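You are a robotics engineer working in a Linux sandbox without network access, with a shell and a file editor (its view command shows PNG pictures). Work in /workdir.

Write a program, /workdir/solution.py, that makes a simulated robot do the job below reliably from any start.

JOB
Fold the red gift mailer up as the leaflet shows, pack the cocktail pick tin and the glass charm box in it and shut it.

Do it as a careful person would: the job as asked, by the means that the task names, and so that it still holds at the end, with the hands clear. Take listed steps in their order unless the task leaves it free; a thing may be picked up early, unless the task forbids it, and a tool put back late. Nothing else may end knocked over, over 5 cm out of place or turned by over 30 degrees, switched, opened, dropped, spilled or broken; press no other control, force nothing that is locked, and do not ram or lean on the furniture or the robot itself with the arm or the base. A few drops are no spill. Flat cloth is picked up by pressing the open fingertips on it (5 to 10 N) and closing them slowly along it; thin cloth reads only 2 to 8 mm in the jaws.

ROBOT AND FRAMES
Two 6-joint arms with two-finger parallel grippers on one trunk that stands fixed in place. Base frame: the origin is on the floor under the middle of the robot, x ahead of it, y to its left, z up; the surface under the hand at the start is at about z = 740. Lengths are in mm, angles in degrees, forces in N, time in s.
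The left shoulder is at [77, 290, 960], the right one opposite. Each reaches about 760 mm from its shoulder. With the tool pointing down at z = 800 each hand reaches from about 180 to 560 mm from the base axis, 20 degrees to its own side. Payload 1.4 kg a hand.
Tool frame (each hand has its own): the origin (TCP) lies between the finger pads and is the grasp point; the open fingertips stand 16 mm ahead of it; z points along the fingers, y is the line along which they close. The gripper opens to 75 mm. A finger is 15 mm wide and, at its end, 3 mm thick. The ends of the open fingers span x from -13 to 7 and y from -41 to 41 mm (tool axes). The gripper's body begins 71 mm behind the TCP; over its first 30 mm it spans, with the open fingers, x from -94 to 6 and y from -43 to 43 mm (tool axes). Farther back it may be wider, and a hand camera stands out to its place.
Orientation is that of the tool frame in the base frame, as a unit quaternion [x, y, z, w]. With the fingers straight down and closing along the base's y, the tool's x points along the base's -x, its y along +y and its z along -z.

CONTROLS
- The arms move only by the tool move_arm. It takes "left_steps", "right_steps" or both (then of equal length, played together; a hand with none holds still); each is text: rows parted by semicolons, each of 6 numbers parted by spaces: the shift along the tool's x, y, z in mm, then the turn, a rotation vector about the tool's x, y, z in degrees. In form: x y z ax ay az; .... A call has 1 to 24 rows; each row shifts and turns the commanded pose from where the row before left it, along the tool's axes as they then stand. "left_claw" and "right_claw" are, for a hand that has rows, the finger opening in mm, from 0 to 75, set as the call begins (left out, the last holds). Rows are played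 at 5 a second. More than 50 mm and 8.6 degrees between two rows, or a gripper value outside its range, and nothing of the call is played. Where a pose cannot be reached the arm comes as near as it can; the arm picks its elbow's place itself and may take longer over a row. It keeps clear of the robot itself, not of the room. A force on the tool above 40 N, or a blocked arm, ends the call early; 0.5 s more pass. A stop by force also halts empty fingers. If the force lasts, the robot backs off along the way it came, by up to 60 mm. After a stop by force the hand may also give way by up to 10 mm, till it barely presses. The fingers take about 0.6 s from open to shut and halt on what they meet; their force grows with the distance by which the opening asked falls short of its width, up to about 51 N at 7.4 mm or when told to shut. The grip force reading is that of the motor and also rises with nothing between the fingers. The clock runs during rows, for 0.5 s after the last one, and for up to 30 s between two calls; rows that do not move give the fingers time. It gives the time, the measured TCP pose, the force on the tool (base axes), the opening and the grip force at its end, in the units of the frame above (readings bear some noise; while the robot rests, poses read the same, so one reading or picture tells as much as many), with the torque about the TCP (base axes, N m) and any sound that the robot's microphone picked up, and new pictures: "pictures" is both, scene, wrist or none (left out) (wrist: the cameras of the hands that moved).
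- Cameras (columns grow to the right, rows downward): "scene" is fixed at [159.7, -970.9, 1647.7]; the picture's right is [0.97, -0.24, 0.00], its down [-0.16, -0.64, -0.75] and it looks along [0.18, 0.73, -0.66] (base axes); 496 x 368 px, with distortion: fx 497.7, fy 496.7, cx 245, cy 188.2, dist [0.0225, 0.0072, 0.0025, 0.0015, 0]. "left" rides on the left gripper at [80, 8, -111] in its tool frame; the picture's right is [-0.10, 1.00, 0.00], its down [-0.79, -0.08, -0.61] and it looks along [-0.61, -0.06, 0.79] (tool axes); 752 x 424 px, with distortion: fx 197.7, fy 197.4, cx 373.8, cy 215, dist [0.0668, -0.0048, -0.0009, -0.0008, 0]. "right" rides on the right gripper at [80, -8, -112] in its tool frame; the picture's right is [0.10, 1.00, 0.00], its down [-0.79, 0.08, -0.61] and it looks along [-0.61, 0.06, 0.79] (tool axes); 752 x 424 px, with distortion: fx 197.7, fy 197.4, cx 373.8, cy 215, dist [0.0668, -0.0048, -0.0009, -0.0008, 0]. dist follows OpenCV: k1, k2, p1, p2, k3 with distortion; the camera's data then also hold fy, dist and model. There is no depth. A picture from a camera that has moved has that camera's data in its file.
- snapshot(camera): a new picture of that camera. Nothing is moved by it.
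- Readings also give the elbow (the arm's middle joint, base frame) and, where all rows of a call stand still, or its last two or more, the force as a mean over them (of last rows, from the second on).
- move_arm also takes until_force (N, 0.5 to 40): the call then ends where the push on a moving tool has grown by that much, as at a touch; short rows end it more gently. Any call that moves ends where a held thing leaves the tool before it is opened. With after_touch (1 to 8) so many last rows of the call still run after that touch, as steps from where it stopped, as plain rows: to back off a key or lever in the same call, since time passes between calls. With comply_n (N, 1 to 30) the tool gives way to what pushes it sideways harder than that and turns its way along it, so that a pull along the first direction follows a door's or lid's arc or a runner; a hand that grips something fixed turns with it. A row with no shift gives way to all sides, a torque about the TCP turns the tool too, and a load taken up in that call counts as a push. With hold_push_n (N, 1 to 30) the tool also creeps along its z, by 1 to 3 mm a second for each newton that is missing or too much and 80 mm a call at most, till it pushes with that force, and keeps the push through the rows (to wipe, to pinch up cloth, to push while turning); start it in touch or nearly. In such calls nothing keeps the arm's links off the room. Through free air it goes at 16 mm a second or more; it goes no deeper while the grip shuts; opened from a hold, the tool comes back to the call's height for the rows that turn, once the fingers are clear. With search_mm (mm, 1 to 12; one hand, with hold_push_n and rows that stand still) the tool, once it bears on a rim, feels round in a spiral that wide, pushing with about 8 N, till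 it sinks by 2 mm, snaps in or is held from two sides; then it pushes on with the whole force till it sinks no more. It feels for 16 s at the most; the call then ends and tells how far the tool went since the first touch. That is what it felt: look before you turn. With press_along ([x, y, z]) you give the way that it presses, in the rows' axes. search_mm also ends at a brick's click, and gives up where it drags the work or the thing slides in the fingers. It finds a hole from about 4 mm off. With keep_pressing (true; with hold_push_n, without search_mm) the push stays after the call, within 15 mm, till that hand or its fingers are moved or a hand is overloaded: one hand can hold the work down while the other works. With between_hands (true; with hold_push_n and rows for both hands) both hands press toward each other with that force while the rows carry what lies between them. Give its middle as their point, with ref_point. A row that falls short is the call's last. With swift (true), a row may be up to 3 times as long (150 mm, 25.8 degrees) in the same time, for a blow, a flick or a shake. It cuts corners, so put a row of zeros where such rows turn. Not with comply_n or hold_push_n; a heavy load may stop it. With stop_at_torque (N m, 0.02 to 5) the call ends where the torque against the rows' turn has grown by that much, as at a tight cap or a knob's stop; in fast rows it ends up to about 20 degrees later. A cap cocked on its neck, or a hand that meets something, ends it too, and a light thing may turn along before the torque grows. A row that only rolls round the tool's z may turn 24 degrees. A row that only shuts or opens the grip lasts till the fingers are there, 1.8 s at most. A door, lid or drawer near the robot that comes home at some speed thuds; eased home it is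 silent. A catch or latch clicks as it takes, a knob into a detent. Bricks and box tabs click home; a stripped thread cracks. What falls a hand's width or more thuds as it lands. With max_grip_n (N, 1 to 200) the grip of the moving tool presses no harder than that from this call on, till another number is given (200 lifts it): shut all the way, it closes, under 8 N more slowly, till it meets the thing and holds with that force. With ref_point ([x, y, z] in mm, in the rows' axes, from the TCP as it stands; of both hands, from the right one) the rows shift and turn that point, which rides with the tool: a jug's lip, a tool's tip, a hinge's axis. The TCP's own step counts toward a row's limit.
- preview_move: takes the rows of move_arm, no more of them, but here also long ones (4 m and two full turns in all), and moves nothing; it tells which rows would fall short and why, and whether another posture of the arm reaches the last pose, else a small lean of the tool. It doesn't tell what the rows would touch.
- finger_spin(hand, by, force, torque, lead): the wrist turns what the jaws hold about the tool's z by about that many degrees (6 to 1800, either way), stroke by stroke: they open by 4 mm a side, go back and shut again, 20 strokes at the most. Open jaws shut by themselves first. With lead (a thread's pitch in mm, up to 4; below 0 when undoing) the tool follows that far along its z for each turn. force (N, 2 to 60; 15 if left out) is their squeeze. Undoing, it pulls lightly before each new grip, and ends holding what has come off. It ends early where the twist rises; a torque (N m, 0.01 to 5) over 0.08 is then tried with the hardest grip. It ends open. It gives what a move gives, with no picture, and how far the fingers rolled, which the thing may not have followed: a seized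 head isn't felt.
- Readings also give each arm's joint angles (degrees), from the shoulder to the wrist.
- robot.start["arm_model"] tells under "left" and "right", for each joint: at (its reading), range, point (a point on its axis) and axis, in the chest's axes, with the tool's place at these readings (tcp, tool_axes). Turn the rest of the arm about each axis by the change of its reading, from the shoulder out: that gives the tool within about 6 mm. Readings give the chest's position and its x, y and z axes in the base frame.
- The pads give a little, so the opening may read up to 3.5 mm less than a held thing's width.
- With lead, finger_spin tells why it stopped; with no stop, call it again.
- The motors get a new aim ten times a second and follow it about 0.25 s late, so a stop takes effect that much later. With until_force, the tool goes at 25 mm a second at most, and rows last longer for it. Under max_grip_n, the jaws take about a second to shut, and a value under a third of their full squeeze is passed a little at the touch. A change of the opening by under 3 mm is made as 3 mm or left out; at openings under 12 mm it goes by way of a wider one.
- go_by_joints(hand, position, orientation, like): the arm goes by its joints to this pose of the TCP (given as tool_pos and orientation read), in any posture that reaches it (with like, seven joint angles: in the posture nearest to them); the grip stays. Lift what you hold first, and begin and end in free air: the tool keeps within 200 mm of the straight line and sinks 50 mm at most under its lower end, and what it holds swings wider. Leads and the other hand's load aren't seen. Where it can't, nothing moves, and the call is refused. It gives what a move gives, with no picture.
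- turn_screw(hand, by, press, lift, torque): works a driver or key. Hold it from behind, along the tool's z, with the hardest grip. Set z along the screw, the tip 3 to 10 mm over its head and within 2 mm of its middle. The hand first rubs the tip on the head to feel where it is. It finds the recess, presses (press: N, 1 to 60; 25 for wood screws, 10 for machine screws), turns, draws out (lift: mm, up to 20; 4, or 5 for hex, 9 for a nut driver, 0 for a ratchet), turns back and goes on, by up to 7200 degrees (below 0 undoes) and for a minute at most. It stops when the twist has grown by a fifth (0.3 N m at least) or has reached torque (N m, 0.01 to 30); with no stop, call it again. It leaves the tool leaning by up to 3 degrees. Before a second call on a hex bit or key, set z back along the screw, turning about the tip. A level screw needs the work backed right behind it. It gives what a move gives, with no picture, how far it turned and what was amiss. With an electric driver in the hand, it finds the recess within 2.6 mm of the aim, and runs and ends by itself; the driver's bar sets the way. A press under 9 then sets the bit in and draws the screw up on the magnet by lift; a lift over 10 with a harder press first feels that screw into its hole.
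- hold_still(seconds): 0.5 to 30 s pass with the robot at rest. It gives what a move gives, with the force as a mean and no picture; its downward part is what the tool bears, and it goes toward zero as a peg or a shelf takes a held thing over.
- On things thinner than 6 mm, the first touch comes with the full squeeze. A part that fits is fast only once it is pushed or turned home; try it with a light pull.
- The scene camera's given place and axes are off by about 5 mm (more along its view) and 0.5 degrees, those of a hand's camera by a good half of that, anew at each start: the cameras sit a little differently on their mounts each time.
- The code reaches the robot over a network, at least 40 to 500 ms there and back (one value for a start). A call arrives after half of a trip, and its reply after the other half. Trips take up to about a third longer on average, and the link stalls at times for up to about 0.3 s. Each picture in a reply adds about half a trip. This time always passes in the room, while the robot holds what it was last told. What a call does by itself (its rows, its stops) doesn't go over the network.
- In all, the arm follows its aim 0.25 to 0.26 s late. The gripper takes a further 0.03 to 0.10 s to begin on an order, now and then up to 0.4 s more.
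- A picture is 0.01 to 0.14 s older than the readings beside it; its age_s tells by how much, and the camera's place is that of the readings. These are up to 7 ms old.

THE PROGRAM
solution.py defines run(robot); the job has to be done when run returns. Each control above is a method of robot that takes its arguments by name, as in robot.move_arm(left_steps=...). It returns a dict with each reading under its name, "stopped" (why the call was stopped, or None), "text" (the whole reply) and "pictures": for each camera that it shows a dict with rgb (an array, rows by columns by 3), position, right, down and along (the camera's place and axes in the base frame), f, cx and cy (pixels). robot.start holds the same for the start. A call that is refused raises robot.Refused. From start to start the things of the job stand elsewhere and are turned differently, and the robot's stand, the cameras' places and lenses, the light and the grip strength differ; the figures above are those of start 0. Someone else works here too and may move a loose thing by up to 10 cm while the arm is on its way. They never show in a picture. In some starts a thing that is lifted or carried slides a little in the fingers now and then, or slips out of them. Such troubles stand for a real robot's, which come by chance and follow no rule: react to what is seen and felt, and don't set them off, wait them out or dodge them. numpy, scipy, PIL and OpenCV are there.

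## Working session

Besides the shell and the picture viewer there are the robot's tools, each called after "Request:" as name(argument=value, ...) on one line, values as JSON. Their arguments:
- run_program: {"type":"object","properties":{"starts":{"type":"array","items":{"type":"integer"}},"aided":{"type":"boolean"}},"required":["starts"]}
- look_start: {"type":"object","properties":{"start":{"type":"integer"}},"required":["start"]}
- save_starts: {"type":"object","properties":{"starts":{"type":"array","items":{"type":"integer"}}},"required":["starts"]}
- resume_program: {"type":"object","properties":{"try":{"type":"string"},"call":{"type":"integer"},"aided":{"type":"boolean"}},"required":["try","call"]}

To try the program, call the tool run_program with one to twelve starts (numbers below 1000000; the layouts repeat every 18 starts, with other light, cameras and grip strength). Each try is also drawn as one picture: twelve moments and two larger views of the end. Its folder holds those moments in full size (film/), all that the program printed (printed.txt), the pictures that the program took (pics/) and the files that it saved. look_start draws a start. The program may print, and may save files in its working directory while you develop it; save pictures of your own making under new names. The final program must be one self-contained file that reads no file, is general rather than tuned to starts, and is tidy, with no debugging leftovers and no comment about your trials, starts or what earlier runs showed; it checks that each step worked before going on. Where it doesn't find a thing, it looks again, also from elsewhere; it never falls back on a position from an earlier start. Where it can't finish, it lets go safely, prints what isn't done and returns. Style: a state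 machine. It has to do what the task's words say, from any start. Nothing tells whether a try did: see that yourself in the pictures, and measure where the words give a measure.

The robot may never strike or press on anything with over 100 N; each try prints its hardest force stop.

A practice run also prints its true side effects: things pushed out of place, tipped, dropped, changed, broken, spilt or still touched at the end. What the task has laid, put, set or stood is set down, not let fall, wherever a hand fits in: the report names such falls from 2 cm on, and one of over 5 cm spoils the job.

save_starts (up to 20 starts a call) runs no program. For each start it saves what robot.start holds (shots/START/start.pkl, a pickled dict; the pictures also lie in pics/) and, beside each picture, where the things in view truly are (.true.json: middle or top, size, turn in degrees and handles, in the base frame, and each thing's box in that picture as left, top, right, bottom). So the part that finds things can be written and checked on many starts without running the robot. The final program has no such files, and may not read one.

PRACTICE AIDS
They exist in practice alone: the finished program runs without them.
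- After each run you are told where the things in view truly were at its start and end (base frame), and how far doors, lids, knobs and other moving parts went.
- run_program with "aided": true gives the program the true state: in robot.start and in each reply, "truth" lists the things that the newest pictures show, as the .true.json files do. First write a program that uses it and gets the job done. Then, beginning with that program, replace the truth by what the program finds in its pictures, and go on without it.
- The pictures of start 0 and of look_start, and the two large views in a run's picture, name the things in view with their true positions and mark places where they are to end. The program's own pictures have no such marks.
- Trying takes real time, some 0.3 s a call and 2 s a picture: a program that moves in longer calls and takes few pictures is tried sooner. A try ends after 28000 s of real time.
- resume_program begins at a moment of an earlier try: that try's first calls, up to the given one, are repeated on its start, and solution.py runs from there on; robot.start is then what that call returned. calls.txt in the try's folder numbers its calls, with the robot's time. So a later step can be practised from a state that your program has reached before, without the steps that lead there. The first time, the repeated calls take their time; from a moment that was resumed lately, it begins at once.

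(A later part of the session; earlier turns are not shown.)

```bash
cd /workdir && sed -n 1,300p src/e_hands.py
```

```text
# ----------------------------------------------------------- the hand work

LID_HINGE = vec(0, 57, 64.25)


def front_point(u, angle, height):
    """A point of the front wall, which stands at angle."""
    cos, sin = cos_sin(angle)
    return vec(u, -56.5 - height * cos, THICK / 2 + height * sin)


def ear_point(side, end, wall, angle, radius, height, behind):
    """A point just behind an ear of the front (end -1) or back (end 1) wall, and the way that it folds."""
    (wall_cos, wall_sin), (cos, sin) = cos_sin(wall), cos_sin(angle)
    up, inside = vec(0, end * wall_cos, wall_sin), vec(0, -end * wall_sin, wall_cos)
    radial, onward = side * U * cos + inside * sin, inside * cos - side * U * sin
    return vec(side * 90, end * 56.5, THICK / 2) + height * up + radius * radial - behind * onward, onward


def lid_point(lid, along, u=0.0, above=0.0):
    cos, sin = cos_sin(lid)
    return LID_HINGE + vec(u, above * cos - along * sin, above * sin + along * cos)


def flap_point(lid, flap, along, u=0.0, above=0.0):
    return lid_point(lid, 109.5) + lid_point(lid + flap, along, u, above) - LID_HINGE


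class Hands(Rig):
    """The folds, one method each. They begin and end with the hands in free air."""

    def stand_by(self, shift=0.0):
        """Takes both hands out to the sides and takes pictures from there."""
        x, y = np.clip(self.mailer.place[0] - 30, 290, 370), 0.6 * self.mailer.place[1]
        self.go({side: self.fixed(x + shift / 2, y - side * (245 + shift), 150 + abs(shift),
                                  tool(90 * side, 35, 180 + side * 20)) for side in SIDES},
                claws=both(75), rest=2, grip=200, pictures="both")

    def withdraw(self):
        """Lets go of the card and draws both hands out of the mailer."""
        self.relax(*SIDES)
        self.go({side: Step(self.tip(side), self.axes(side)) for side in SIDES}, grip=200, rest=3,
                claws={side: min(75, arm.opening + 20) for side, arm in self.arms.items()})
        ways = {}
        for side in SIDES:
            axes = self.axes(side)
            u, v, z = self.tip(side) - 40 * axes[:, 2]
            ways[side] = [Step((u, v, z), axes), Step((u, v, max(z, 95)), axes),
                          Step((side * max(side * u, 200), v, max(z, 120)), axes)]
        self.go(ways, stride=20)

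    def pin(self, side, u, v, axes, force):
        """Holds the card down on the table with the fingertips; returns the waypoint that does so."""
        self.settle({side: Step((u, v, 14), axes)}, within=2)
        self.go({side: Step((u, v, 4), axes, -3 * Z)}, stride=6)
        self.go({side: Step(self.tip(side), axes, -force * Z)})
        return Step(self.tip(side), axes, -force * Z)

    def swing(self, side, centre, radius, angles, axes, push, start=V, squeeze=0.0, most=9.0, finger=0.0, give=0.5):
        """Carries a fingertip round a crease, pushing the harder the more it lags. Returns the last push."""
        stretch = 0.0
        for angle in angles:
            cos, sin = cos_sin(angle)
            radial, onward = start * cos + Z * sin, Z * cos - start * sin
            self.go({side: Step(centre + (radius + stretch) * radial, axes, push * onward - squeeze * radial, finger)},
                    stride=12)
            reached = self.tip(side, finger) - centre
            push = np.clip(push - 0.7 * (onward @ self.stiffness(side) @ onward) * (reached @ onward), -2, most)
            stretch = np.clip(give * (reached @ radial - radius), -12, 12)
        return push

    def slide(self, sides, goal, down):
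        """Takes the mailer to goal with the hands that are on it."""
        spots, axes = {side: self.tip(side) for side in sides}, {side: self.axes(side) for side in sides}
        start, way = self.mailer.place, goal - self.mailer.place
        count = int(max(norm(way[:2]) / 25, abs(way[2]) / 7)) + 1
        for index in range(1, count + 6):
            self.mailer.place = start + way * min(1, index / count)
            lag = {side: (spots[side] - self.tip(side)) * (1, 1, 0) for side in sides}
            if index > count and max(map(norm, lag.values())) < 4:
                break
            self.track({side: Step(spots[side], axes[side], down * (0.4 * lag[side] / max(4, norm(lag[side])) - Z))
                        for side in sides}, gain=0.8, level=True, stride=12)
        self.relax(*sides)

    def drag(self, goal):
        """Slides the blank by pressing on its flat side panels."""
        axes = {side: blade(0, 0, 22, outward(side)) for side in SIDES}
        choices = (-25, 10, 40, 85) if self.mailer.angle["back"] < 12 else (-25, 10)
        spots = {}
        for side in SIDES:
            def off_middle(v):
                return max(abs(place[0] + (rotation(place[2] * Z) @ (side * 128, v, 0))[0] - 370)
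                           for place in (self.mailer.place, goal))
            v = min(choices, key=off_middle)
            spots[side] = vec(side * (140 if v < 56 else 118), v, 0)
        self.go({side: [Step(spots[side] + (side * 45, -10, 90), axes[side]), Step(spots[side] + 28 * Z, axes[side])]
                 for side in SIDES}, claws=both(0))
        self.go({side: Step(spots[side] + 5 * Z, axes[side], -2 * Z) for side in SIDES}, stride=8)
        self.go({side: Step(self.tip(side), axes[side], -9 * Z) for side in SIDES})
        self.slide(SIDES, goal, 9)
        self.go({side: [Step(self.tip(side) + rise, axes[side]) for rise in (0, 25 * Z, (side * 60, -10, 90))]
                 for side in SIDES})

    def tow(self, goal):
        """Slides the mailer by its front wall."""
        side = LEFT if self.mailer.place[1] > 0 else RIGHT
        self.pinch_front_wall(side, 30)
        self.slide([side], goal, 4)
        self.release_front_wall(side)

    def tour(self, side):
        """Sights the flat blank with one hand's camera from postures like those of the work."""
        for at, axes in (((side * 60, 125, 100), tool(90, 10, 270 + side * 20)),
                         ((side * 20, 145, 70), tool(90 + side * 80, 25, 270 + side * 80)),
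                         ((side * 10, 105, 80), tool(90 - side * 40, 15, 270 - side * 30)),
                         ((side * 60, 85, 60), tool(90, 30, 270))):
            self.go({side: Step(at, axes)}, rest=1, pictures="wrist")
            self.sight(side)
        self.go({side: Step((side * 230, 40, 140), tool(inward(side), 20, 270 + side * 20))})

    def flick_up_lid(self):
        """Catches the left wing's far edge on a finger pad, flicks it up, then lifts the lid from below."""
        holder, pusher, toward = blade(90, 0, 35, 0), blade(289, 10, 20, 199), heading(289)
        finger, edge = finger_toward(pusher, -toward, 60), vec(-100, 213, 0)

        def at_edge(gap, height, force=NO_FORCE):
            return Step(edge - gap * toward + height * Z, pusher, force, finger)

        self.go({RIGHT: [Step((80, 15, 90), holder), Step((-10, 15, 35), holder)],
                 LEFT: [Step((-170, 150, 110), pusher), at_edge(13, 40)]}, claws={RIGHT: 50, LEFT: 60})
        self.pin(RIGHT, -10, 15, holder, 26)
        if self.mailer.angle["back"] + self.mailer.angle["lid"] / 2 < 6:
            self.settle({LEFT: at_edge(13, 8.5)})
            self.go({LEFT: at_edge(13, 3.5, -6 * Z)}, stride=3, rest=1)
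            level = self.tip(LEFT, finger)[2]
            self.go({LEFT: [at_edge(10, level, -3 * Z), at_edge(3, level, 2 * toward - 3 * Z)]
                     + [at_edge(0, level, force * toward - 3 * Z) for force in np.arange(2, 6.1, 0.7)]}, stride=1.5)
            self.go({LEFT: at_edge(0, level, 6 * toward - Z)})
            centre = edge + toward * ((self.tip(LEFT, finger) - edge) @ toward) + vec(0, -156.5, level)
            arc = []
            for angle in range(5, 56, 5):
                cos, sin = cos_sin(angle)
                squeeze, push = np.interp(angle, (35, 60), (6, 3)), np.interp(angle, (0, 25), (1.5, 3))
                arc.append(Step(centre + 156.5 * vec(0, cos, sin), pusher,
                                push * vec(0, -sin, cos) + squeeze * vec(toward[0], -cos, -sin), finger))
            self.go({LEFT: arc}, stride=14)
            self.go({LEFT: [Step(at, pusher, finger=finger)
                            for at in (self.tip(LEFT, finger) + (0, 20, 10), (-150, 205, 125), (-112, 232, 45))]})
        self.go({LEFT: Step((-106, 228, 9), pusher, finger=finger)}, stride=20)
        centre = vec(-104, 56.5, -10)
        self.swing(LEFT, centre, 156, (8, 14, 20, 26, 32, 40, 48, 56, 64, 72, 80), pusher, 1.5,
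                   squeeze=1.5, finger=finger)
        self.go({LEFT: [Step(centre + 152 * vec(0, *cos_sin(angle)), pusher, finger=finger)
                        for angle in (70, 56, 42, 28)]}, stride=12)
        self.go({LEFT: [Step(at, pusher, finger=finger) for at in ((-125, 210, 110), (-200, 150, 125))]})
        self.lift([RIGHT], 30)
        self.go({RIGHT: Step((140, 0, 100), holder)})

    def crease_back_wall(self):
        """Bends the back wall far past upright, so that it springs back to about upright."""
        holder, pusher, wall = blade(0, 0, 35, 180), tool(180, 45, -20), self.mailer.angle["back"]
        centre = vec(94, 62, -18)
        behind = centre + vec(2, 0, 0) + 156 * vec(0, *cos_sin(wall + 3))
        self.go({LEFT: Step((-198, 10, 35), holder),
                 RIGHT: [Step(at, pusher) for at in ((200, 60, 100), behind + (80, 10, 5), behind + (0, 14, -6))]},
                claws={LEFT: 50, RIGHT: 0})
        self.pin(LEFT, -198, 10, holder, 20)
        push = 0.5
        for angle in np.arange(90, wall + 9, -13)[::-1]:
            push = self.swing(RIGHT, centre, 154, [angle], pusher, push, squeeze=np.interp(angle, (50, 80), (2, 0)))
        push = self.swing(RIGHT, vec(94, 60, 0), 136, (102, 114, 125), pusher, push)
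        for u, radius in ((80, 120), (65, 100), (55, 80)):
            push = self.swing(RIGHT, vec(u, 60, 2), radius, [125], pusher, 1.15 * push, squeeze=1)
        self.swing(RIGHT, vec(55, 58, 4), 76, (132, 139), pusher, push, most=3)
        self.go({RIGHT: Step((55, 3, 56), pusher, vec(0, -3.8, -4.6))}, stride=5)
        self.wait(25)
        self.go({RIGHT: [Step(at, pusher) for at in ((55, 14, 66), (70, 45, 85), (80, 85, 85), (190, 85, 130))]},
                stride=20)
        self.lift([LEFT], 60)

    def rock_back(self):
        """Pushes the standing lid back until the front of the blank rises from the table."""
        rocker, pincher = blade(90, 33, 15, 180), blade(90, 30, 15, 0)
        near = min(40, self.mailer.point("lid", 0, 220)[1] - 22)
        self.go({LEFT: [Step((-120, -30, 140), rocker), Step((-40, near, 165), rocker)],
                 RIGHT: [Step((130, -100, 120), pincher), Step((42, -125, 135), pincher)]},
                claws={LEFT: 0, RIGHT: 60})
        self.go({LEFT: [Step((-40, v, z), rocker) for v, z in ((62, 163), (100, 146), (122, 130), (143, 104))]},
                stride=7, rest=1, pictures="both")

    def raise_front_wall(self):
        """Pinches the raised front wall and stands it up while the blank sinks back onto the table."""
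        rocker, pincher = self.axes(LEFT), self.axes(RIGHT)
        grasp = self.mailer.point("front", 42, -92.5) + 20 * tool(90, 30, 0)[:, 2]
        self.go({RIGHT: Step(grasp - 55 * tool(90, 30, 0)[:, 2], pincher)})
        self.settle({RIGHT: Step(grasp, pincher)}, stride=12)
        self.claw([RIGHT], 26)
        self.go({LEFT: [Step(at, rocker) for at in ((-45, 100, 150), (-70, 45, 170), (-170, -10, 160))]}, stride=12)
        self.mailer.angle["base"] = 0
        self.claw([RIGHT], 0, grip=30, rows=6)
        for tilt, height, force in ((20, 14, 3), (8, 4, 6), (-3, 0, 9), (15, 0, 5), (32, 0, 2)):
            self.go({RIGHT: Step(front_point(42, 90 - tilt, 19) + (height - 1) * Z, blade(90, tilt, 15, 0),
                                 -force * Z)}, stride=5, twist=4)
        self.claw([RIGHT], 44)
        self.go({RIGHT: [Step(at, self.axes(RIGHT)) for at in ((55, -105, 75), (150, -90, 120))]}, stride=15)

    def crease_front_wall(self):
        """Bends the front wall far past upright, so that it springs back to about upright."""
        holder, pusher, wall = blade(90, 4, 28, 180), blade(90, 28, 27, 0), min(self.mailer.angle["front"], 85)
        finger, centre = finger_toward(pusher, -V, 44), vec(36, -56.5, 2)

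        def around(angle, radius=50, force=NO_FORCE):
            return Step(centre + radius * vec(0, *cos_sin(180 - angle)), pusher, force, finger)

        outside = around(wall - 20)
        self.go({LEFT: [Step((-110, 10, 110), holder), Step((-30, 28, 40), holder)],
                 RIGHT: Step(outside.at - 60 * pusher[:, 2], pusher, finger=finger)}, claws={LEFT: 0, RIGHT: 44})
        self.go({RIGHT: outside}, stride=10)
        pin, push = self.pin(LEFT, -30, 32, holder, 22), 2.0
        for angle in (60, 80, 100, 115, 128, 138):
            if angle > wall:
                self.go({LEFT: Step(pin.at, holder, pin.force - 0.3 * push * cos_sin(angle)[1] * V)})
                push = self.swing(RIGHT, centre, 50, [angle], pusher, push, -V, 1.5, 8, finger)
        self.go({RIGHT: around(140, force=vec(0, 5.4, -7.2))}, stride=5)
        self.wait(24)
        self.go({RIGHT: [around(angle, 52) for angle in (125, 100, 75, 62)]}, stride=10)
        self.go({RIGHT: [Step(at, pusher, finger=finger) for at in ((66, -115, 100), (160, -100, 125))]})
        self.lift([LEFT], 25)
        self.go({LEFT: [Step(at, holder) for at in ((-70, 10, 100), (-160, -10, 120))]})

    def fold_back_ear(self, side):
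        """Pushes a back ear in from behind with the shut fingers, while the other hand pins the base."""
        holder, poker = blade(90, 11, 30, outward(-side)), tool(inward(side), 45, 270)

        def ear(angle, radius=44, height=14, behind=6, wall=80):
            return ear_point(side, 1, wall, angle, radius, height, behind)

        def paddle(angle):
            return blade(90, np.interp(angle, (30, 110), (16, 21)), np.interp(angle, (30, 110), (42, 28)),
                         outward(side))

        self.go({-side: [Step((-side * 150, -4, 110), holder), Step((-side * 55, 1, 60), holder)],
                 side: [Step((side * 205, 75, 70), poker), Step(ear(-20, 52, 16)[0], poker)]}, claws=both(0))
        self.pin(-side, -side * 40, 6, holder, 22)
        self.settle({side: Step(ear(-14)[0], poker)}, within=2)
        self.go({side: [Step(at, poker, 1.5 * onward) for at, onward in map(ear, (10, 30, 48, 64))]}, stride=8)
        self.go({side: [Step((side * u, v, z), axes) for u, v, z, axes in (
            (150, 42, 18, poker), (185, 40, 25, poker), (185, 40, 25, paddle(0)), (155, 52, 16, paddle(0)),
            (137, 51, 16, paddle(0)))]}, stride=20)
        for angle in (40, 65, 90, 115, 135, 148):
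            at, onward = ear(angle, 40, 16, wall=80 if angle < 100 else 74)
            self.go({side: Step(at, paddle(angle), 1.5 * onward)}, stride=8)
        self.go({side: [Step(ear(angle, 42, 18)[0], paddle(angle)) for angle in (125, 100, 75)]
                 + [Step((side * 150, 10, 60), paddle(75)), Step((side * 200, -10, 110), paddle(75))]}, stride=12)
        self.lift([-side], 90)

    def fold_front_ear(self, side):
        """Pinches a front ear from above and turns it in, while the other hand pins the far side panel."""
        holder, wall = blade(90, 5, 25, outward(-side)), self.mailer.angle["front"]

        def grasp(angle, height=36, turn=None):
            axes = rotation((90 - wall) * U) @ tool(0, 0, -90 - side * (90 - (angle if turn is None else turn)))
            return Step(ear_point(side, -1, wall, angle, 33, height, 0)[0], axes)

        start = max(5, self.mailer.angle["front ear", side])
        aside = Step((side * 165, -30, 105), grasp(110).axes)
        self.go({-side: [Step((-side * 200, -5, 100), holder), Step((-side * 175, -5, 40), holder)],
                 side: [aside, grasp(start, 78, max(30, start))]}, claws={-side: 40, side: 36})
        self.pin(-side, -side * 160, -5, holder, 18)
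        self.settle({side: grasp(start, 64, max(30, start))}, within=2)
        self.go({side: grasp(start, turn=max(30, start))}, stride=8)
        self.go({side: grasp(max(30, start))}, claws={side: 0}, stride=4, rest=3, grip=15)
        self.go({side: [grasp(angle) for angle in range(40, 151, 10) if angle > start]}, stride=8)
        self.wait(4)
        self.go({side: [grasp(angle) for angle in np.linspace(150, 88, 7)]}, stride=8)
        self.claw([side], 24)
        self.go({side: [grasp(88, 78), aside]}, stride=12)
        self.lift([-side], 90)

    def pinch_front_wall(self, side, u=52):
        """Takes the front wall between the fingers; returns where."""
        wall = self.mailer.angle["front"]
        axes = blade(90, 90 - wall, 24, outward(side))
        self.go({side: [Step((side * 150, -55, 125), axes), Step(front_point(side * (u + 22), wall, 100), axes)]},
                claws={side: 36})
        self.settle({side: Step(front_point(side * (u + 12), wall, 72), axes)}, within=2)
        self.go({side: Step(front_point(side * u, wall, 36), axes)}, stride=9)
        self.claw([side], 0, grip=30, rows=5)
        return self.tip(side)

    def hold_by_front_wall(self, side, grasp):
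        """Stands the pinched front wall upright and presses the mailer down by it."""
        axes = blade(90, 0, 24, outward(side))
        self.go({side: Step((grasp[0], -56.5, grasp[2]), axes, -3 * Z)}, stride=6)
        self.go({side: Step((grasp[0], -56.5, self.tip(side)[2]), axes, -16 * Z)})

    def release_front_wall(self, side):
        at, axes = self.tip(side), self.axes(side)
        self.go({side: Step(at, axes)})
```

```bash
cd /workdir && sed -n 300,570p src/e_hands.py
```

```text
        self.go({side: Step(at, axes)})
        self.claw([side], 24)
        self.go({side: [Step(at + (side * 15, 0, 45), axes), Step((side * 150, -55, 125), axes)]}, stride=15)

    def push_back_wall(self, side, angles):
        """Sweeps a fingertip round the back wall's crease, at the height of a wing."""
        axes = tool(inward(side), 45, 270 + 70 * side)

        def around(u, angle):
            return Step(vec(side * u, 60, 0) + 136 * vec(0, *cos_sin(angle)), axes)

        self.go({side: [Step((side * 215, 0, 125), axes), around(195, angles[0]), around(102, angles[0])]},
                claws={side: 0})
        self.go({side: [around(102, angle) for angle in angles[1:]]}, stride=10)
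        self.go({side: [around(195, angles[-1]), Step((side * 225, 0, 130), axes)]}, stride=20)

    def outer_wall_step(self, side, angle, opening, radius=None, push=1.2):
        """The outer finger's pad against the underside of a side panel that stands at angle."""
        cos, sin = cos_sin(angle)
        axes = blade(inward(side), np.interp(angle, (30, 90), (45, 30)), np.interp(angle, (30, 80), (10, 24)), 270)
        radial, onward = vec(side * cos, 0, sin), vec(-side * sin, 0, cos)
        at = vec(side * 93.3, np.interp(angle, (0, 50), (-22, 0)), THICK / 2) - 3 * onward
        return Step(at + (radius or np.interp(angle, (15, 90), (114, 104))) * radial, axes, push * onward,
                    finger_toward(axes, -side * U, opening))

    def reach_under_side(self, side):
        """Raises the mailer's front by its wall and puts a fingertip under a side panel."""
        grasp, axes = self.pinch_front_wall(-side), blade(inward(side), 45, 10, 270)
        self.go({side: [Step((side * 215, -20, 110), blade(inward(side), 30, 10, 270)),
                        Step((side * 245, -25, 30), axes)]}, claws={side: 0})
        self.go({-side: Step(grasp + (0, 9, 38), blade(90, -4, 24, outward(-side)))}, stride=8)
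        self.settle({side: Step((side * 240, -25, 10), axes)}, within=2)
        self.go({side: Step((side * 210, -25, 8), axes)}, stride=8)
        self.go({-side: Step((grasp[0], -56.5, grasp[2]), blade(90, 0, 24, outward(-side)), -3 * Z),
                 side: Step((side * 207, -22, 16), axes)}, stride=6)
        self.hold_by_front_wall(-side, grasp)

    def crease_outer_wall(self, side):
        """Bends a side panel up so far that it springs back to a slope with room for a finger below."""
        self.go({side: [self.outer_wall_step(side, angle, 0) for angle in (15, 30, 45, 60)]}, stride=12)
        self.go({side: [self.outer_wall_step(side, angle, 0, radius, 0)
                        for angle, radius in ((45, 110), (30, 112), (17, 116), (17, 160))]
                 + [Step((side * 255, -25, 110), self.outer_wall_step(side, 30, 0).axes)]}, stride=15)
        self.release_front_wall(-side)

    def roll_inner_wall(self, side):
        """Stands the outer wall up, rolls the inner one over the ears and pinches both together."""
        slope = self.mailer.angle["outer", side]
        under = max(9, slope - 10)
        self.go({side: [Step((side * 255, -25, 110), self.outer_wall_step(side, 30, 0).axes),
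                        self.outer_wall_step(side, under, 0, 160, 0)]}, claws={side: 0})
        self.go({side: self.outer_wall_step(side, under, 0, 110, 0)}, stride=12)
        for angle, opening in ((30, 0), (50, 20), (70, 44), (90, 66)):
            if angle > slope:
                self.go({side: self.outer_wall_step(side, angle, opening)}, claws={side: opening}, stride=12)
        for angle, radius, tilt, opening in ((110, 39, 30, 66), (130, 38, 28, 66), (150, 38, 25, 66),
                                             (170, 38, 22, 66), (190, 39, 19, 62), (205, 42, 16, 54),
                                             (220, 46, 13, 46), (235, 51, 9, 38), (250, 55, 5, 29)):
            cos, sin = cos_sin(angle)
            axes, onward = blade(inward(side), tilt, 24, 270), vec(-side * sin, 0, cos)
            at = vec(side * (np.interp(angle, (90, 200), (92, 87.5)) + radius * cos), 0, 66 + radius * sin) - 3 * onward
            self.track({side: Step(at, axes, 2 * (onward if angle < 180 else cos * Z),
                                   finger_toward(axes, -side * U, opening))},
                       claws={side: opening}, stride=6, rest=1)
        self.relax(side)
        upright = blade(inward(side), 0, 24, 270)
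        self.go({side: Step((side * 89, 0, 13), blade(inward(side), 2, 24, 270))}, claws={side: 0},
                stride=3, rest=6, grip=200)
        through, clicks = self.arms[side].opening < 13, self.clicks
        if through:
            self.claw([side], 0, grip=3, rows=4)
            for force in (6, 12):
                if self.clicks == clicks:
                    self.go({side: Step(self.tip(side), upright, -force * Z)}, rest=2)
            self.go({side: Step(self.tip(side), upright)})
        self.claw([side], 30 if through else 60)
        self.go({side: [Step((side * 90, -20, 80), upright), Step((side * 170, -30, 115), upright)]}, stride=12)
        return through

    def press_rim(self, side):
        """Presses a rolled side wall down until its tabs click into the base."""
        axes, clicks = blade(90, 12, 5, outward(side)), self.clicks
        self.go({side: Step((side * 95, -8, 98), axes)}, claws={side: 0})
        self.settle({side: Step((side * 87, -8, 76), axes)})
        self.go({side: Step((side * 87, -8, 66), axes, -3 * Z)}, stride=5)
        for force in (8, 14, 22):
            if self.clicks > clicks + 1 or self.tip(side)[2] < 60:
                break
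            self.go({side: Step(self.tip(side), axes, -force * Z)}, rest=2)
        self.lift([side], 40)
        self.go({side: Step((side * 190, -20, 125), axes)})

    def grasp_of(self, item):
        """The nearer hand, and its lean and heading that suit the arm best for taking an item across its width."""
        side, tip = LEFT if item.place[1] > 0 else RIGHT, vec(*item.place[:2], TABLE + item.floor)

        def comfort(option):
            margins = [self.arms[side].margin(tip + height * Z, blade(0, 0, *option)) for height in (5, 75)]
            return min(*margins, 25) - abs(option[0]) / 2

        return side, *max(itertools.product((0, 15, -15, 28, -28), item.place[2] + vec(0, 180)), key=comfort)

    def pick(self, item):
        """Takes an item after a close look at it. Returns the hand, its lean and its height over the item's foot."""
        def over(height):
            return self.fixed(*item.place[:2], item.floor + height, blade(0, 0, lean, camera))

        for _ in range(4):
            side, lean, camera = self.grasp_of(item)
            believed = item.place.copy()
            self.go({side: over(85)}, claws={side: 75}, rest=2, grip=200, pictures="wrist")
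            if not find_item(item, [self.views()[side]], 130):
                raise Trouble(f"the {item.name} is not where it was")
            DEV.item(self, item)  #D
            if norm((item.place - believed)[:2]) < 20:
                break
        camera += (item.place[2] - camera + 90) % 180 - 90
        self.settle({side: over(34)})
        self.settle({side: over(6)}, stride=10)
        self.claw([side], 0, grip=12, rows=7)
        height = self.tip(side)[2] - item.floor
        if height > 13 or not self.holds(side, item):
            raise Trouble(f"the fingers missed the {item.name}")
        return side, lean, height

    def holds(self, side, item):
        return abs(self.arms[side].opening - item.size[1] + 1) < 5

    def carry(self, side, item, way, **options):
        self.go({side: way}, retry=False, **options)
        if not self.holds(side, item):
            raise Trouble(f"the {item.name} slipped out of the fingers")

    def set_down(self, side, item, at, axes):
        """Lowers a held item until it rests and opens the fingers."""
        self.settle({side: Step(at + 12 * Z, axes)}, stride=15, retry=False)
        self.carry(side, item, Step(at, axes, -2 * Z), stride=4, rest=2)
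        self.go({side: Step(self.tip(side), axes)})
        self.claw([side], min(75, item.size[1] + 10))

    def park(self, item):
        """Moves an item out of the way, close over the table."""
        side, lean, height = self.pick(item)
        outline, y = np.vstack(self.mailer.outlines(Z)), -side * 350
        while np.linalg.norm(outline[:, :2] - (400, y), axis=1).min() < 75:
            y -= side * 20
        spot = self.fixed(400, y, height, blade(0, 0, lean, -side * 90))
        self.carry(side, item, [Step(self.tip(side) + 14 * Z, self.axes(side)), Step(spot.at + 14 * Z, spot.axes)],
                   stride=20)
        item.place, item.floor = vec(400, y, 90), 0.0
        self.set_down(side, item, spot.at, spot.axes)
        self.lift([side], 80)

    def stow(self, item, v, floor):
        """Lays an item in the box; the hand tilts a little to keep clear of the lid."""
        side, lean, height = self.pick(item)
        axes = blade(90, 12, lean, outward(side))
        self.carry(side, item, [Step(self.tip(side) * (1, 1, 0) + 94 * Z, self.axes(side)),
                                Step((side * 170, -10, 94), axes)], stride=25)
        self.carry(side, item, [Step((0, v - 16, 94), axes), Step((0, v - 8, 60), axes)], stride=25)
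        origin, frame = self.mailer.frame()
        item.place, item.floor = np.r_[(origin + v * frame[:, 1])[:2], self.mailer.place[2]], floor
        self.set_down(side, item, vec(0, v, floor + height + item.size[1] / 10), axes)
        self.go({side: [Step((0, v - 16, 100), axes), Step((side * 170, -20, 125), axes)]}, stride=20)

    def crack_flap(self):
        """Pinches the upright tuck flap and works its crease."""
        lid = self.mailer.angle["back"] + self.mailer.angle["lid"] - 90

        def grasp(flap, along=26, force=NO_FORCE):
            return Step(flap_point(lid, flap, along, along + 14), blade(90, lid + flap, 45, 0), force)

        aside = Step((180, 20, 210), grasp(5).axes)
        self.go({RIGHT: [aside, Step(grasp(0, 75).at, aside.axes)]}, claws={RIGHT: 44})
        self.settle({RIGHT: grasp(0)}, within=2, stride=15)
        self.claw([RIGHT], 0, grip=25, rows=6)
        self.go({RIGHT: [grasp(flap, force=vec(0, 1.2 * (flap > 15), -5)) for flap in np.linspace(10, 52, 5)]
                 + [grasp(flap, force=-5 * Z) for flap in np.linspace(42, 2, 4)] + [grasp(2)]}, stride=8)
        self.claw([RIGHT], 44)
        self.go({RIGHT: [Step(grasp(7, 70).at, grasp(2).axes), aside]}, stride=20)

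    def tuck_wings(self):
        """Folds both wings in, lowers the lid by them till they enter the box, and pushes it on by the flap."""
        start = self.mailer.angle["back"] + self.mailer.angle["lid"] - 90

        def grasp(side, wing, lid, back=0.0, out=0.0, force=NO_FORCE):
            turn = rotation(lid * U) @ rotation(-side * wing * Z)
            axes = turn @ blade(0, 0, 36 - lid / 8, outward(side))
            at = lid_point(lid, 70, side * 82.3) + 38 * side * turn[:, 0] - back * axes[:, 2]
            return Step(at + out * vec(side, 0, 1 / 3), axes, force)

        bent = {side: self.mailer.angle["wing", side] for side in SIDES}
        self.go({side: [Step((side * 230, -10, 180), grasp(side, bent[side], start).axes),
                        grasp(side, bent[side], start, 50)] for side in SIDES}, claws=both(36))
        self.go({side: grasp(side, bent[side], start) for side in SIDES}, stride=10)
        self.claw(SIDES, 0, grip=25, rows=7)
        self.go({side: [grasp(side, wing, start, force=-3 * Z) for wing in np.linspace(bent[side], 89, 10)[1:]]
                 + [grasp(side, 89, lid, force=-5 * Z) for lid in np.linspace(start, 44, 10)[1:]]
                 for side in SIDES}, stride=8)
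        pusher, top = blade(90, 15, 22, 0), flap_point(44, 3, 24, 12, 2)
        self.go({RIGHT: grasp(RIGHT, 89, 44)})
        self.claw([RIGHT], 20)
        self.go({RIGHT: [grasp(RIGHT, 89, 44, 28), grasp(RIGHT, 89, 44, 28, 30),
                         Step((150, -20, 110), blade(90, 55, 10, -20)), Step((140, -30, 190), blade(90, 20, 20, 0)),
                         Step(top + (50, 0, 40), pusher)]}, stride=25)
        self.go({RIGHT: [Step(top + 25 * Z, pusher), Step(top + 2 * Z, pusher)]}, claws={RIGHT: 0}, stride=12)
        self.go({LEFT: grasp(LEFT, 89, 44)})
        self.claw([LEFT], 20)
        self.go({LEFT: [grasp(LEFT, 89, 44, 26), grasp(LEFT, 89, 44, 26, 30),
                        Step((-150, -15, 110), blade(90, 55, 10, 200)), Step((-190, 20, 135), blade(90, -8, 30, 180))]},
                stride=25)
        self.go({RIGHT: [Step(flap_point(lid, 14, 24, 12, 3), pusher, -1.5 * Z) for lid in range(46, 77, 6)]}, stride=8)
        self.go({RIGHT: [Step(flap_point(lid, 12, 26, 12, 3), pusher) for lid in (66, 56, 46)]
                 + [Step((40, -105, 180), pusher), Step((170, -70, 175), pusher)]}, stride=12)

    def tuck_flap(self):
        """With one hand as a stop behind the box, curls the flap under and steers it in behind the front wall."""
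        lid, bent = self.mailer.angle["back"] + self.mailer.angle["lid"] - 90, self.mailer.angle["flap"]
        stop = Step((6, 66, 48), blade(90, -7, 48, 180))

        def backstop(force):
            return Step(stop.at, stop.axes, -force[1] * V)

        def at_edge(flap, ahead=0.0, force=NO_FORCE, tilt=None):
            now = np.interp(flap, (20, 80), (lid, 50))
            shape = flap if tilt is None else tilt
            axes = blade(90, np.interp(shape, (35, 96), (-2, 14)), np.interp(shape, (35, 96), (42, 36)), 0)
            return Step(flap_point(now, flap, 54, -8) + (0, ahead - 8, -16), axes, force)

        first = at_edge(bent, -14)
        self.go({LEFT: [Step(at, stop.axes) for at in ((-160, 85, 125), (-40, 82, 90), stop.at + 8 * V)],
                 RIGHT: [Step(first.at + (130, 0, 30), first.axes), first]}, claws=both(0), stride=20)
        self.go({LEFT: stop, RIGHT: at_edge(bent)}, stride=4, rest=1)
        for flap, strength in ((32, 3), (46, 5), (60, 5), (76, 4), (94, 3.5)):
            if flap > bent + 5:
                force = strength * unit(LID_HINGE - flap_point(lid, flap, 54))
                self.track({LEFT: backstop(force), RIGHT: at_edge(flap, max(0, flap - 35) / 10, force)}, 3, stride=5)
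        self.relax(*SIDES)
        self.go({LEFT: stop, RIGHT: [at_edge(80), at_edge(60, tilt=70), at_edge(45, -15, tilt=70)]}, stride=10)
        pad = blade(90, 27, 30, 0)
        finger = finger_toward(pad, -V, 44)
        self.go({RIGHT: [Step((0, -112, 150), self.axes(RIGHT)), Step((5, -95, 175), pad)]}, stride=20)
        self.go({RIGHT: [Step(at, pad, finger=finger) for at in ((5, -70, 172), flap_point(45, 48, 30, 4, 10))]},
                claws={RIGHT: 46}, stride=15)
        for lid, flap, along, strength in ((45, 62, 30, 2), (45, 80, 30, 3.5), (47, 97, 30, 4.5), (52, 113, 30, 4.5),
                                           (57, 113, 30, 4.5), (62, 112, 30, 4.5), (68, 108, 28, 4.5)):
            at = flap_point(lid, flap, along, 4, 1.5)
            force = strength * unit(LID_HINGE + 4 * U - at) - 2.5 * (lid > 55) * Z
            self.track({LEFT: backstop(0.8 * force), RIGHT: Step(at, pad, force, finger)}, stride=5)
        self.relax(*SIDES)
        rear = finger_toward(pad, V, 74)
        self.go({LEFT: stop, RIGHT: Step(self.tip(RIGHT, -finger), pad, -2 * Z, rear)}, claws={RIGHT: 75},
                stride=6, rest=2)
        self.go({LEFT: [Step(at, stop.axes) for at in ((0, 78, 80), (-170, 60, 135))]}, stride=20)
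        self.push_lid_home(74)

    def push_lid_home(self, first):
        """Lowers the lid with the rear fingertip of the open right hand and presses it shut."""
        axes = blade(90, 10, 25, 0)
        rear = finger_toward(axes, V, 74)
        self.go({RIGHT: [Step(lid_point(lid, 74, 4, 3), axes, -5 * Z, rear) for lid in np.linspace(first, 89, 3)]},
                stride=6, rest=1)
        if 62 < self.tip(RIGHT, rear)[2] < 74:
            for force in (10, 18):
                self.go({RIGHT: Step(self.tip(RIGHT), axes, -force * Z)}, rest=2)
        self.lift([RIGHT], 70)
```

```bash
cd /workdir && cat src/f_job.py src/z_dev.py
```

```text
# ------------------------------------------------------- the state machine

MAIN_CREASES = ["back", "lid", "flap", "front"]


class Job:
    """Each state tests whether its step is done. If so it returns the next state; if not it acts and looks."""

    def __init__(self, robot):
        self.mailer = Mailer()
        self.angle = self.mailer.angle
        self.hands = Hands(robot, self.mailer)
        self.items = [Item("cocktail pick tin", "green", (115, 42, 18)), Item("glass charm box", "blue", (85, 52, 20))]
        self.packed, self.locked = [], []
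        self.tries = collections.Counter()
        self.doubtful = []

    def run(self):
        state = self.find_blank
        state = DEV.begin(self, state)  #D
        try:
            while state:
                DEV.enter(self, state)  #D
                try:
                    state = state()
                except Trouble as trouble:
                    print(f"{state.__name__}: {trouble}")
                    self.recover()
        except Failure as failure:
            print(f"Not done: {failure} (state {state.__name__}; the steps after it are not done either).")
            self.clear_hands()
        else:
            print("The mailer is folded, packed and shut.")

    def attempt(self, what, most, expected=None):
        """Counts a try, and notes the creases that it is to change with the angles expected of them."""
        self.tries[what] += 1
        if self.tries[what] > most:
            raise Failure(f"could not {what}")
        self.doubtful = expected or {}

    def clear_hands(self):
        for _ in range(3):
            try:
                return self.hands.withdraw()
            except Trouble as trouble:
                print(f"withdrawing: {trouble}")

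    def recover(self):
        while True:
            self.attempt("get on after repeated troubles", 12, self.doubtful)
            self.clear_hands()
            try:
                return self.look()
            except Trouble as trouble:
                print(f"looking: {trouble}")

    # ---- seeing

    def look(self):
        """Finds the mailer's place and folds anew, from other places if need be, and the loose items."""
        self.angle.update(self.doubtful, base=0.0)
        for shift in (0, 50, -40):
            self.hands.stand_by(shift)
            views = list(self.hands.views().values())
            DEV.before(self)  #D
            seen = self.fit(views)
            seen = DEV.after(self, seen)  #D
            if seen:
                break
        else:
            raise Failure("the mailer is not to be seen")
        self.doubtful = {}
        for item in self.items:
            if item not in self.packed:
                item.seen = find_item(item, views, 130) or find_item(item, views, 600)

    def fit(self, views):
        search(self.mailer, views, "red", 120, range(-30, 31, 5), 4, 300, pull=0.001)
        for _ in range(2):
            for crease in self.doubtful:
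                scan(self.mailer, views, crease, range(0, 121, 6))
        creases = MAIN_CREASES + [crease for crease in self.doubtful if crease not in MAIN_CREASES]
        return refine(self.mailer, views, creases if self.angle["back"] > 3 or self.doubtful else ())[0] > 0.6

    def glance(self, creases=()):
        """Corrects the belief by the pictures of the last move, with the hands still at work."""
        DEV.before(self)  #D
        refine(self.mailer, list(self.hands.views((3, 1.5)).values()), creases, (10, 6, 4, 3), 5)
        DEV.after(self, True)  #D

    def locate(self, item):
        """Makes sure that an item is in view, looking from other places if it is not."""
        for shift in (60, -50, 120):
            if not item.seen:
                self.hands.stand_by(shift)
                item.floor = 0.0
                item.seen = find_item(item, list(self.hands.views().values()), 600)
        if not item.seen:
            raise Failure(f"the {item.name} is not to be seen")

    # ---- making room

    def make_ready(self, x, slack):
        """Clears the work place and brings the mailer to it, square and x from the robot. Tells if it acted."""
        for item in self.items:
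            if item not in self.packed and item.seen and (abs(item.top()[:, 1]).min() < 270
                                                          or self.hands.grasp_of(item)[1]):
                self.attempt(f"move the {item.name} aside", 5)
                self.hands.park(item)
                self.look()
                return True
        goal = vec(x, 0, -90)
        if (abs(self.mailer.place - goal) < slack).all():
            return False
        self.attempt("bring the mailer to its place", 14)
        if max(self.angle["outer", side] for side in SIDES) > 10:
            self.hands.tow(goal)
        else:
            self.hands.drag(goal)
        self.look()
        return True

    # ---- the states, in the leaflet's order

    def find_blank(self):
        """Finds the blank in the scene picture and takes it as the mark for all three cameras."""
        self.attempt("find the blank", 4)
        if self.tries["find the blank"] > 1:
            self.hands.stand_by(40 * self.tries["find the blank"])
        views = self.hands.views()
        search(self.mailer, list(views.values()), "red", 300, range(-180, 180, 8), 6, 300)
        scene = views["scene"]
        scene.doubt = np.repeat((6, 0.5), 3)
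        if refine(self.mailer, [scene], reaches=(10, 6, 4, 3), place_doubt=50)[0] < 0.7:
            return self.find_blank
        self.hands.scene = scene.axes, scene.eye
        self.hands.sight_both()
        self.hands.stand_by()
        if self.hands.blank_unmoved():
            self.hands.sight_both()
        self.hands.calibrate()
        self.look()
        for item in self.items:
            self.locate(item)
        return self.calibrate

    def calibrate(self):
        if self.make_ready(278, (10, 20, 5)):
            return self.calibrate
        self.attempt("calibrate the arms", 3)
        earlier = list(self.hands.sightings)
        for side in SIDES:
            self.hands.tour(side)
        self.hands.stand_by()
        if not self.hands.blank_unmoved():
            self.hands.sightings = earlier
            self.look()
            return self.calibrate
        self.hands.sight_both()
        self.hands.calibrate()
        self.look()
        return self.lift_back_wall

    def lift_back_wall(self):
        if self.angle["back"] > 15:
            return self.crease_back_wall
        if not self.make_ready(278, (14, 25, 6)):
            self.attempt("lift the back wall", 6, {"back": 30, "lid": 2})
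            self.hands.flick_up_lid()
            self.look()
        return self.lift_back_wall

    def crease_back_wall(self):
        if self.angle["back"] > 70:
            return self.lift_front_wall
        if not self.make_ready(350, (14, 25, 6)):
            self.attempt("stand the back wall up", 3, {"back": 84, "lid": 4})
            self.hands.crease_back_wall()
            self.look()
        return self.crease_back_wall

    def lift_front_wall(self):
        if self.angle["front"] > 28:
            return self.crease_front_wall
        if not self.make_ready(392, (16, 25, 6)):
            self.attempt("lift the front wall", 4, {"front": 46, "back": 67})
            self.hands.rock_back()
            self.angle.update(base=25, back=70)
            self.glance(["base", "back", "lid"])
            self.hands.raise_front_wall()
            self.look()
        return self.lift_front_wall

    def crease_front_wall(self):
        if self.angle["front"] > 75:
            return self.fold_ears
        if not self.make_ready(395, (25, 35, 9)):
            self.attempt("stand the front wall up", 3, {"front": 84})
            self.hands.crease_front_wall()
            self.look()
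        return self.crease_front_wall

    def fold_ears(self):
        flat = [(ear, side) for ear in ("back ear", "front ear") for side in (RIGHT, LEFT)
                if self.angle[ear, side] < 60]
        if not flat:
            return self.lift_outer_walls
        if not self.make_ready(395, (25, 35, 9)):
            ear, side = flat[0]
            self.attempt(f"fold the {NAME[side]} {ear} in", 3, {flat[0]: 83})
            if ear == "back ear":
                self.hands.fold_back_ear(side)
            else:
                self.hands.fold_front_ear(side)
            self.look()
        return self.fold_ears

    def lift_outer_walls(self):
        flat = [side for side in (RIGHT, LEFT) if self.angle["outer", side] < 13]
        if not flat:
            return self.lock_side_walls
        if not self.make_ready(400, (28, 40, 10)):
            side = flat[0]
            self.attempt(f"lift the {NAME[side]} outer wall", 4, {("outer", side): 22})
            self.hands.reach_under_side(side)
            self.hands.crease_outer_wall(side)
            self.look()
        return self.lift_outer_walls

    def lock_side_walls(self):
        loose = [side for side in (RIGHT, LEFT) if side not in self.locked]
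        if not loose:
            return self.pack
        side = loose[0]
        if self.angle["outer", side] < 13:
            return self.lift_outer_walls
        if self.make_ready(400, (28, 40, 10)):
            return self.lock_side_walls
        rolled = {("outer", side): 90, ("rim", side): 85, ("inner", side): 95, "back": 88, "front": 90}
        clicks = self.hands.clicks
        if self.angle["outer", side] < 78:
            self.attempt(f"roll the {NAME[side]} inner wall in", 4, rolled)
            self.hands.hold_by_front_wall(-side, self.hands.pinch_front_wall(-side))
            self.hands.push_back_wall(side, (108, 86, 104) if self.locked else (56, 70, 82, 93, 78))
            self.hands.take_pictures()
            self.glance(["back", "lid", "front"])
            self.hands.roll_inner_wall(side)
            self.hands.release_front_wall(-side)
        else:
            self.attempt(f"lock the {NAME[side]} inner wall", 3, rolled)
            self.hands.press_rim(side)
        self.look()
        if self.hands.clicks > clicks and self.angle["outer", side] > 78:
            self.locked.append(side)
        return self.lock_side_walls

    def pack(self):
        loose = [item for item in self.items if item not in self.packed]
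        if not loose:
            return self.tuck_wings
        item = loose[0]
        self.locate(item)
        origin, frame = self.mailer.frame()
        if (abs((item.top() - origin) @ frame)[:, :2] < (92, 62)).all():
            self.packed.append(item)
        elif not self.make_ready(400, (28, 40, 10)):
            self.attempt(f"pack the {item.name}", 5)
            self.hands.stow(item, 12 - 4 * len(self.packed), THICK + sum(other.size[2] for other in self.packed))
            self.look()
        return self.pack

    def tuck_wings(self):
        if self.angle["lid"] > 36:
            return self.shut_lid
        if self.make_ready(400, (28, 40, 10)):
            return self.tuck_wings
        if self.angle["flap"] < 7:
            self.attempt("bend the tuck flap", 3, {"flap": 13})
            self.hands.crack_flap()
        else:
            self.attempt("tuck the wings in", 4, {"lid": 50, "flap": 19, ("wing", LEFT): 88, ("wing", RIGHT): 88})
            self.hands.tuck_wings()
        self.look()
        return self.tuck_wings

    def shut_lid(self):
        if self.angle["lid"] > 85:
            return None
        if self.angle["lid"] < 36:
            return self.tuck_wings
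        self.attempt("shut the lid", 5, {"lid": 90, "flap": 90})
        self.hands.tuck_flap()
        self.look()
        return self.shut_lid


def run(robot):
    Job(robot).run()
import pickle, sys, os, time, traceback
np.set_printoptions(precision=1, suppress=True, linewidth=250)
TN={'front':'front wall','back':'back wall','lid':'lid','flap':'tuck flap'}
for _s in SIDES:
    for _a,_b in (('front ear','front ear'),('back ear','back ear'),('outer','outer wall'),('rim','wall top'),('inner','inner wall'),('wing','lid wing')): TN[_a,_s]=NAME[_s]+' '+_b
SH={k:({'front':'fw','back':'bw','lid':'l','flap':'tf'}[k] if isinstance(k,str) else NAME[k[1]][0]+{'front ear':'fe','back ear':'be','outer':'ow','rim':'wt','inner':'iw','wing':'lw'}[k[0]]) for k in TN}
class DEV:
    n=0; T={}; shown={}; out=None; RESUME={}; STOP=None; OVERRIDE=True; KEEP=True; job=None
    @staticmethod
    def log(*a):
        if DEV.out is None: DEV.out=open('out.txt','w')
        print(*a,file=DEV.out,flush=True)
    @staticmethod
    def take(r):
        for t in r.get('truth',[]): DEV.T[t['name'].replace('red gift mailer ','')]=dict(t,n=DEV.n)
    @staticmethod
    def tang(fresh=True): return {k:DEV.T[n]['now'] for k,n in TN.items() if n in DEV.T and (DEV.T[n]['n']==DEV.n or not fresh)}
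    @staticmethod
    def tplace():
        m=DEV.T.get('red gift mailer'); return None if m is None or m['n']!=DEV.n else vec(*m['centre'][:2],m['yaw'])
    @staticmethod
    def called(rig,control,args):
        DEV.n+=1; DEV.take(rig.reply); f=sys._getframe(2); w=[]
        while f and f.f_code.co_name!='run':
            if f.f_code.co_name not in ('go','call','settle','track','<dictcomp>'): w.append(f'{f.f_code.co_name}:{f.f_lineno}')
            f=f.f_back
        o=f"{DEV.n} {'<'.join(w[:2] if w[0].split(':')[0] in ('claw','lift','swing','pin','wait','slide','carry') else w[:1])}"; org,fr=rig.mailer.frame()
        for s,a in rig.arms.items():
            if a.name+'_steps' in args or control!='move_arm':
                t=rig.tip(s); o+=' %s(%.0f %.0f %.0f)e(%.0f %.0f %.0f)o%.0f'%(a.name[0].upper(),*t,*(t-fr.T@(a.aim[0]-org)),a.opening)
        for k,v in DEV.tang().items():
            if abs(v-DEV.shown.get(k,0))>=2.5: o+=' %s=%.0f'%(SH[k],v); DEV.shown[k]=v
        p=DEV.tplace()
        if p is not None:
            m=DEV.T['red gift mailer']; o+=' M(%.0f %.0f y%.0f%s)'%(*(fr.T@vec(*(p-rig.mailer.place)[:2],0))[:2],p[2]-rig.mailer.place[2],' t%d'%m['tilt'] if m['tilt'] else '')
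        ex=[l for l in rig.reply['text'].split('\n') if l and not l.startswith(('clock','left_','right_','chest','left joints allow','right joints allow'))]
        DEV.log(o.replace('-0 ','0 ').replace('-0)','0)'),*(['>>',ex] if ex else []))
    @staticmethod
    def state(job):
        h=job.hands
        return dict(mailer=vars(job.mailer),items=[vars(i) for i in job.items],packed=[job.items.index(i) for i in job.packed],
            job={k:v for k,v in vars(job).items() if k not in ('mailer','angle','hands','items','packed')},
            hands={k:v for k,v in vars(h).items() if k not in ('robot','mailer','reply','arms')},arms={s:vars(a) for s,a in h.arms.items()},n=DEV.n,T=DEV.T,clock=h.reply['clock'])
    @staticmethod
    def restore(job,d):
        job.mailer.place=d['mailer']['place']; job.angle.update(d['mailer']['angle'])
        for i,v in zip(job.items,d['items']): vars(i).update(v)
        job.packed=[job.items[i] for i in d['packed']]; vars(job).update(d['job']); vars(job.hands).update(d['hands'])
        for s,a in job.hands.arms.items(): vars(a).update(d['arms'][s])
        DEV.n=d['n']; DEV.T=d['T']
    @staticmethod
    def begin(job,state):
        DEV.job=job; DEV.t0=time.time(); DEV.take(job.hands.reply)
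        if DEV.RESUME:
            d=pickle.load(open(DEV.RESUME['file'],'rb')); DEV.restore(job,d); DEV.log('resumed',DEV.RESUME,d['clock'],job.hands.reply['clock']); job.tries.clear()
            return getattr(job,DEV.RESUME.get('state') or d['state'])
        return state
    @staticmethod
    def enter(job,state):
        pickle.dump(dict(DEV.state(job),state=state.__name__),open(f'st_{DEV.n}.pkl','wb'))
        DEV.log(f'=== {DEV.n} {state.__name__} t={job.hands.reply["clock"]:.0f} real={time.time()-DEV.t0:.0f}',job.mailer.place,' '.join('%s=%.0f'%(SH[k],v) for k,v in DEV.tang(False).items() if abs(v)>2))
        if state.__name__==DEV.STOP: raise Failure('dev stop')
    @staticmethod
    def sighted(rig,side,view,share):
        a=rig.arms[side]; ax,eye=a.camera(a.mount(rig.reply['pictures'][a.name]),a.joints,a.calibration)
        DEV.log('  sight',a.name,'%.2f'%share,view.eye-eye,rotvec(view.axes@ax.T))
    @staticmethod
    def item(rig,item):
        t=DEV.T.get(item.name)
        if t and t['n']==DEV.n: DEV.log('  item',item.name,item.place,'err',item.place[:2]-t['centre'][:2],'%.0f'%((item.place[2]-t['yaw']+90)%180-90))
    @staticmethod
    def before(job):
        if DEV.KEEP: pickle.dump(dict(DEV.state(job),reply=job.hands.reply,kind=sys._getframe(1).f_code.co_name,creases=sys._getframe(1).f_locals.get('creases')),open(f'look_{DEV.n}.pkl','wb'))
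    @staticmethod
    def after(job,seen):
        p=DEV.tplace(); ta=DEV.tang(); m=job.mailer
        if p is None: DEV.log('  LOOK',seen,m.place,' '.join('%s=%.0f'%(SH[k],v) for k,v in m.angle.items() if k in SH and abs(v)>2)); return seen
        e=m.place-p; bad={k:v for k,v in ta.items() if abs(m.angle[k]-v)>4}
        DEV.log('  LOOK',seen,'err',e,' '.join('%s=%.0f/%.0f'%(SH[k],m.angle[k],v) for k,v in bad.items()),'base %.0f/%d'%(m.angle['base'],DEV.T['red gift mailer']['tilt']) if m.angle['base'] else '')
        if DEV.OVERRIDE:
            if (abs(e)>(12,12,4)).any() and not m.angle['base']: m.place=p; DEV.log('  OVERRIDE place')
            for k,v in bad.items():
                if abs(m.angle[k]-v)>6: m.angle[k]=v
            return True
        return seen
_run=run
def run(robot):
    try: _run(robot)
    except Exception: DEV.log(traceback.format_exc()); print(traceback.format_exc())
```

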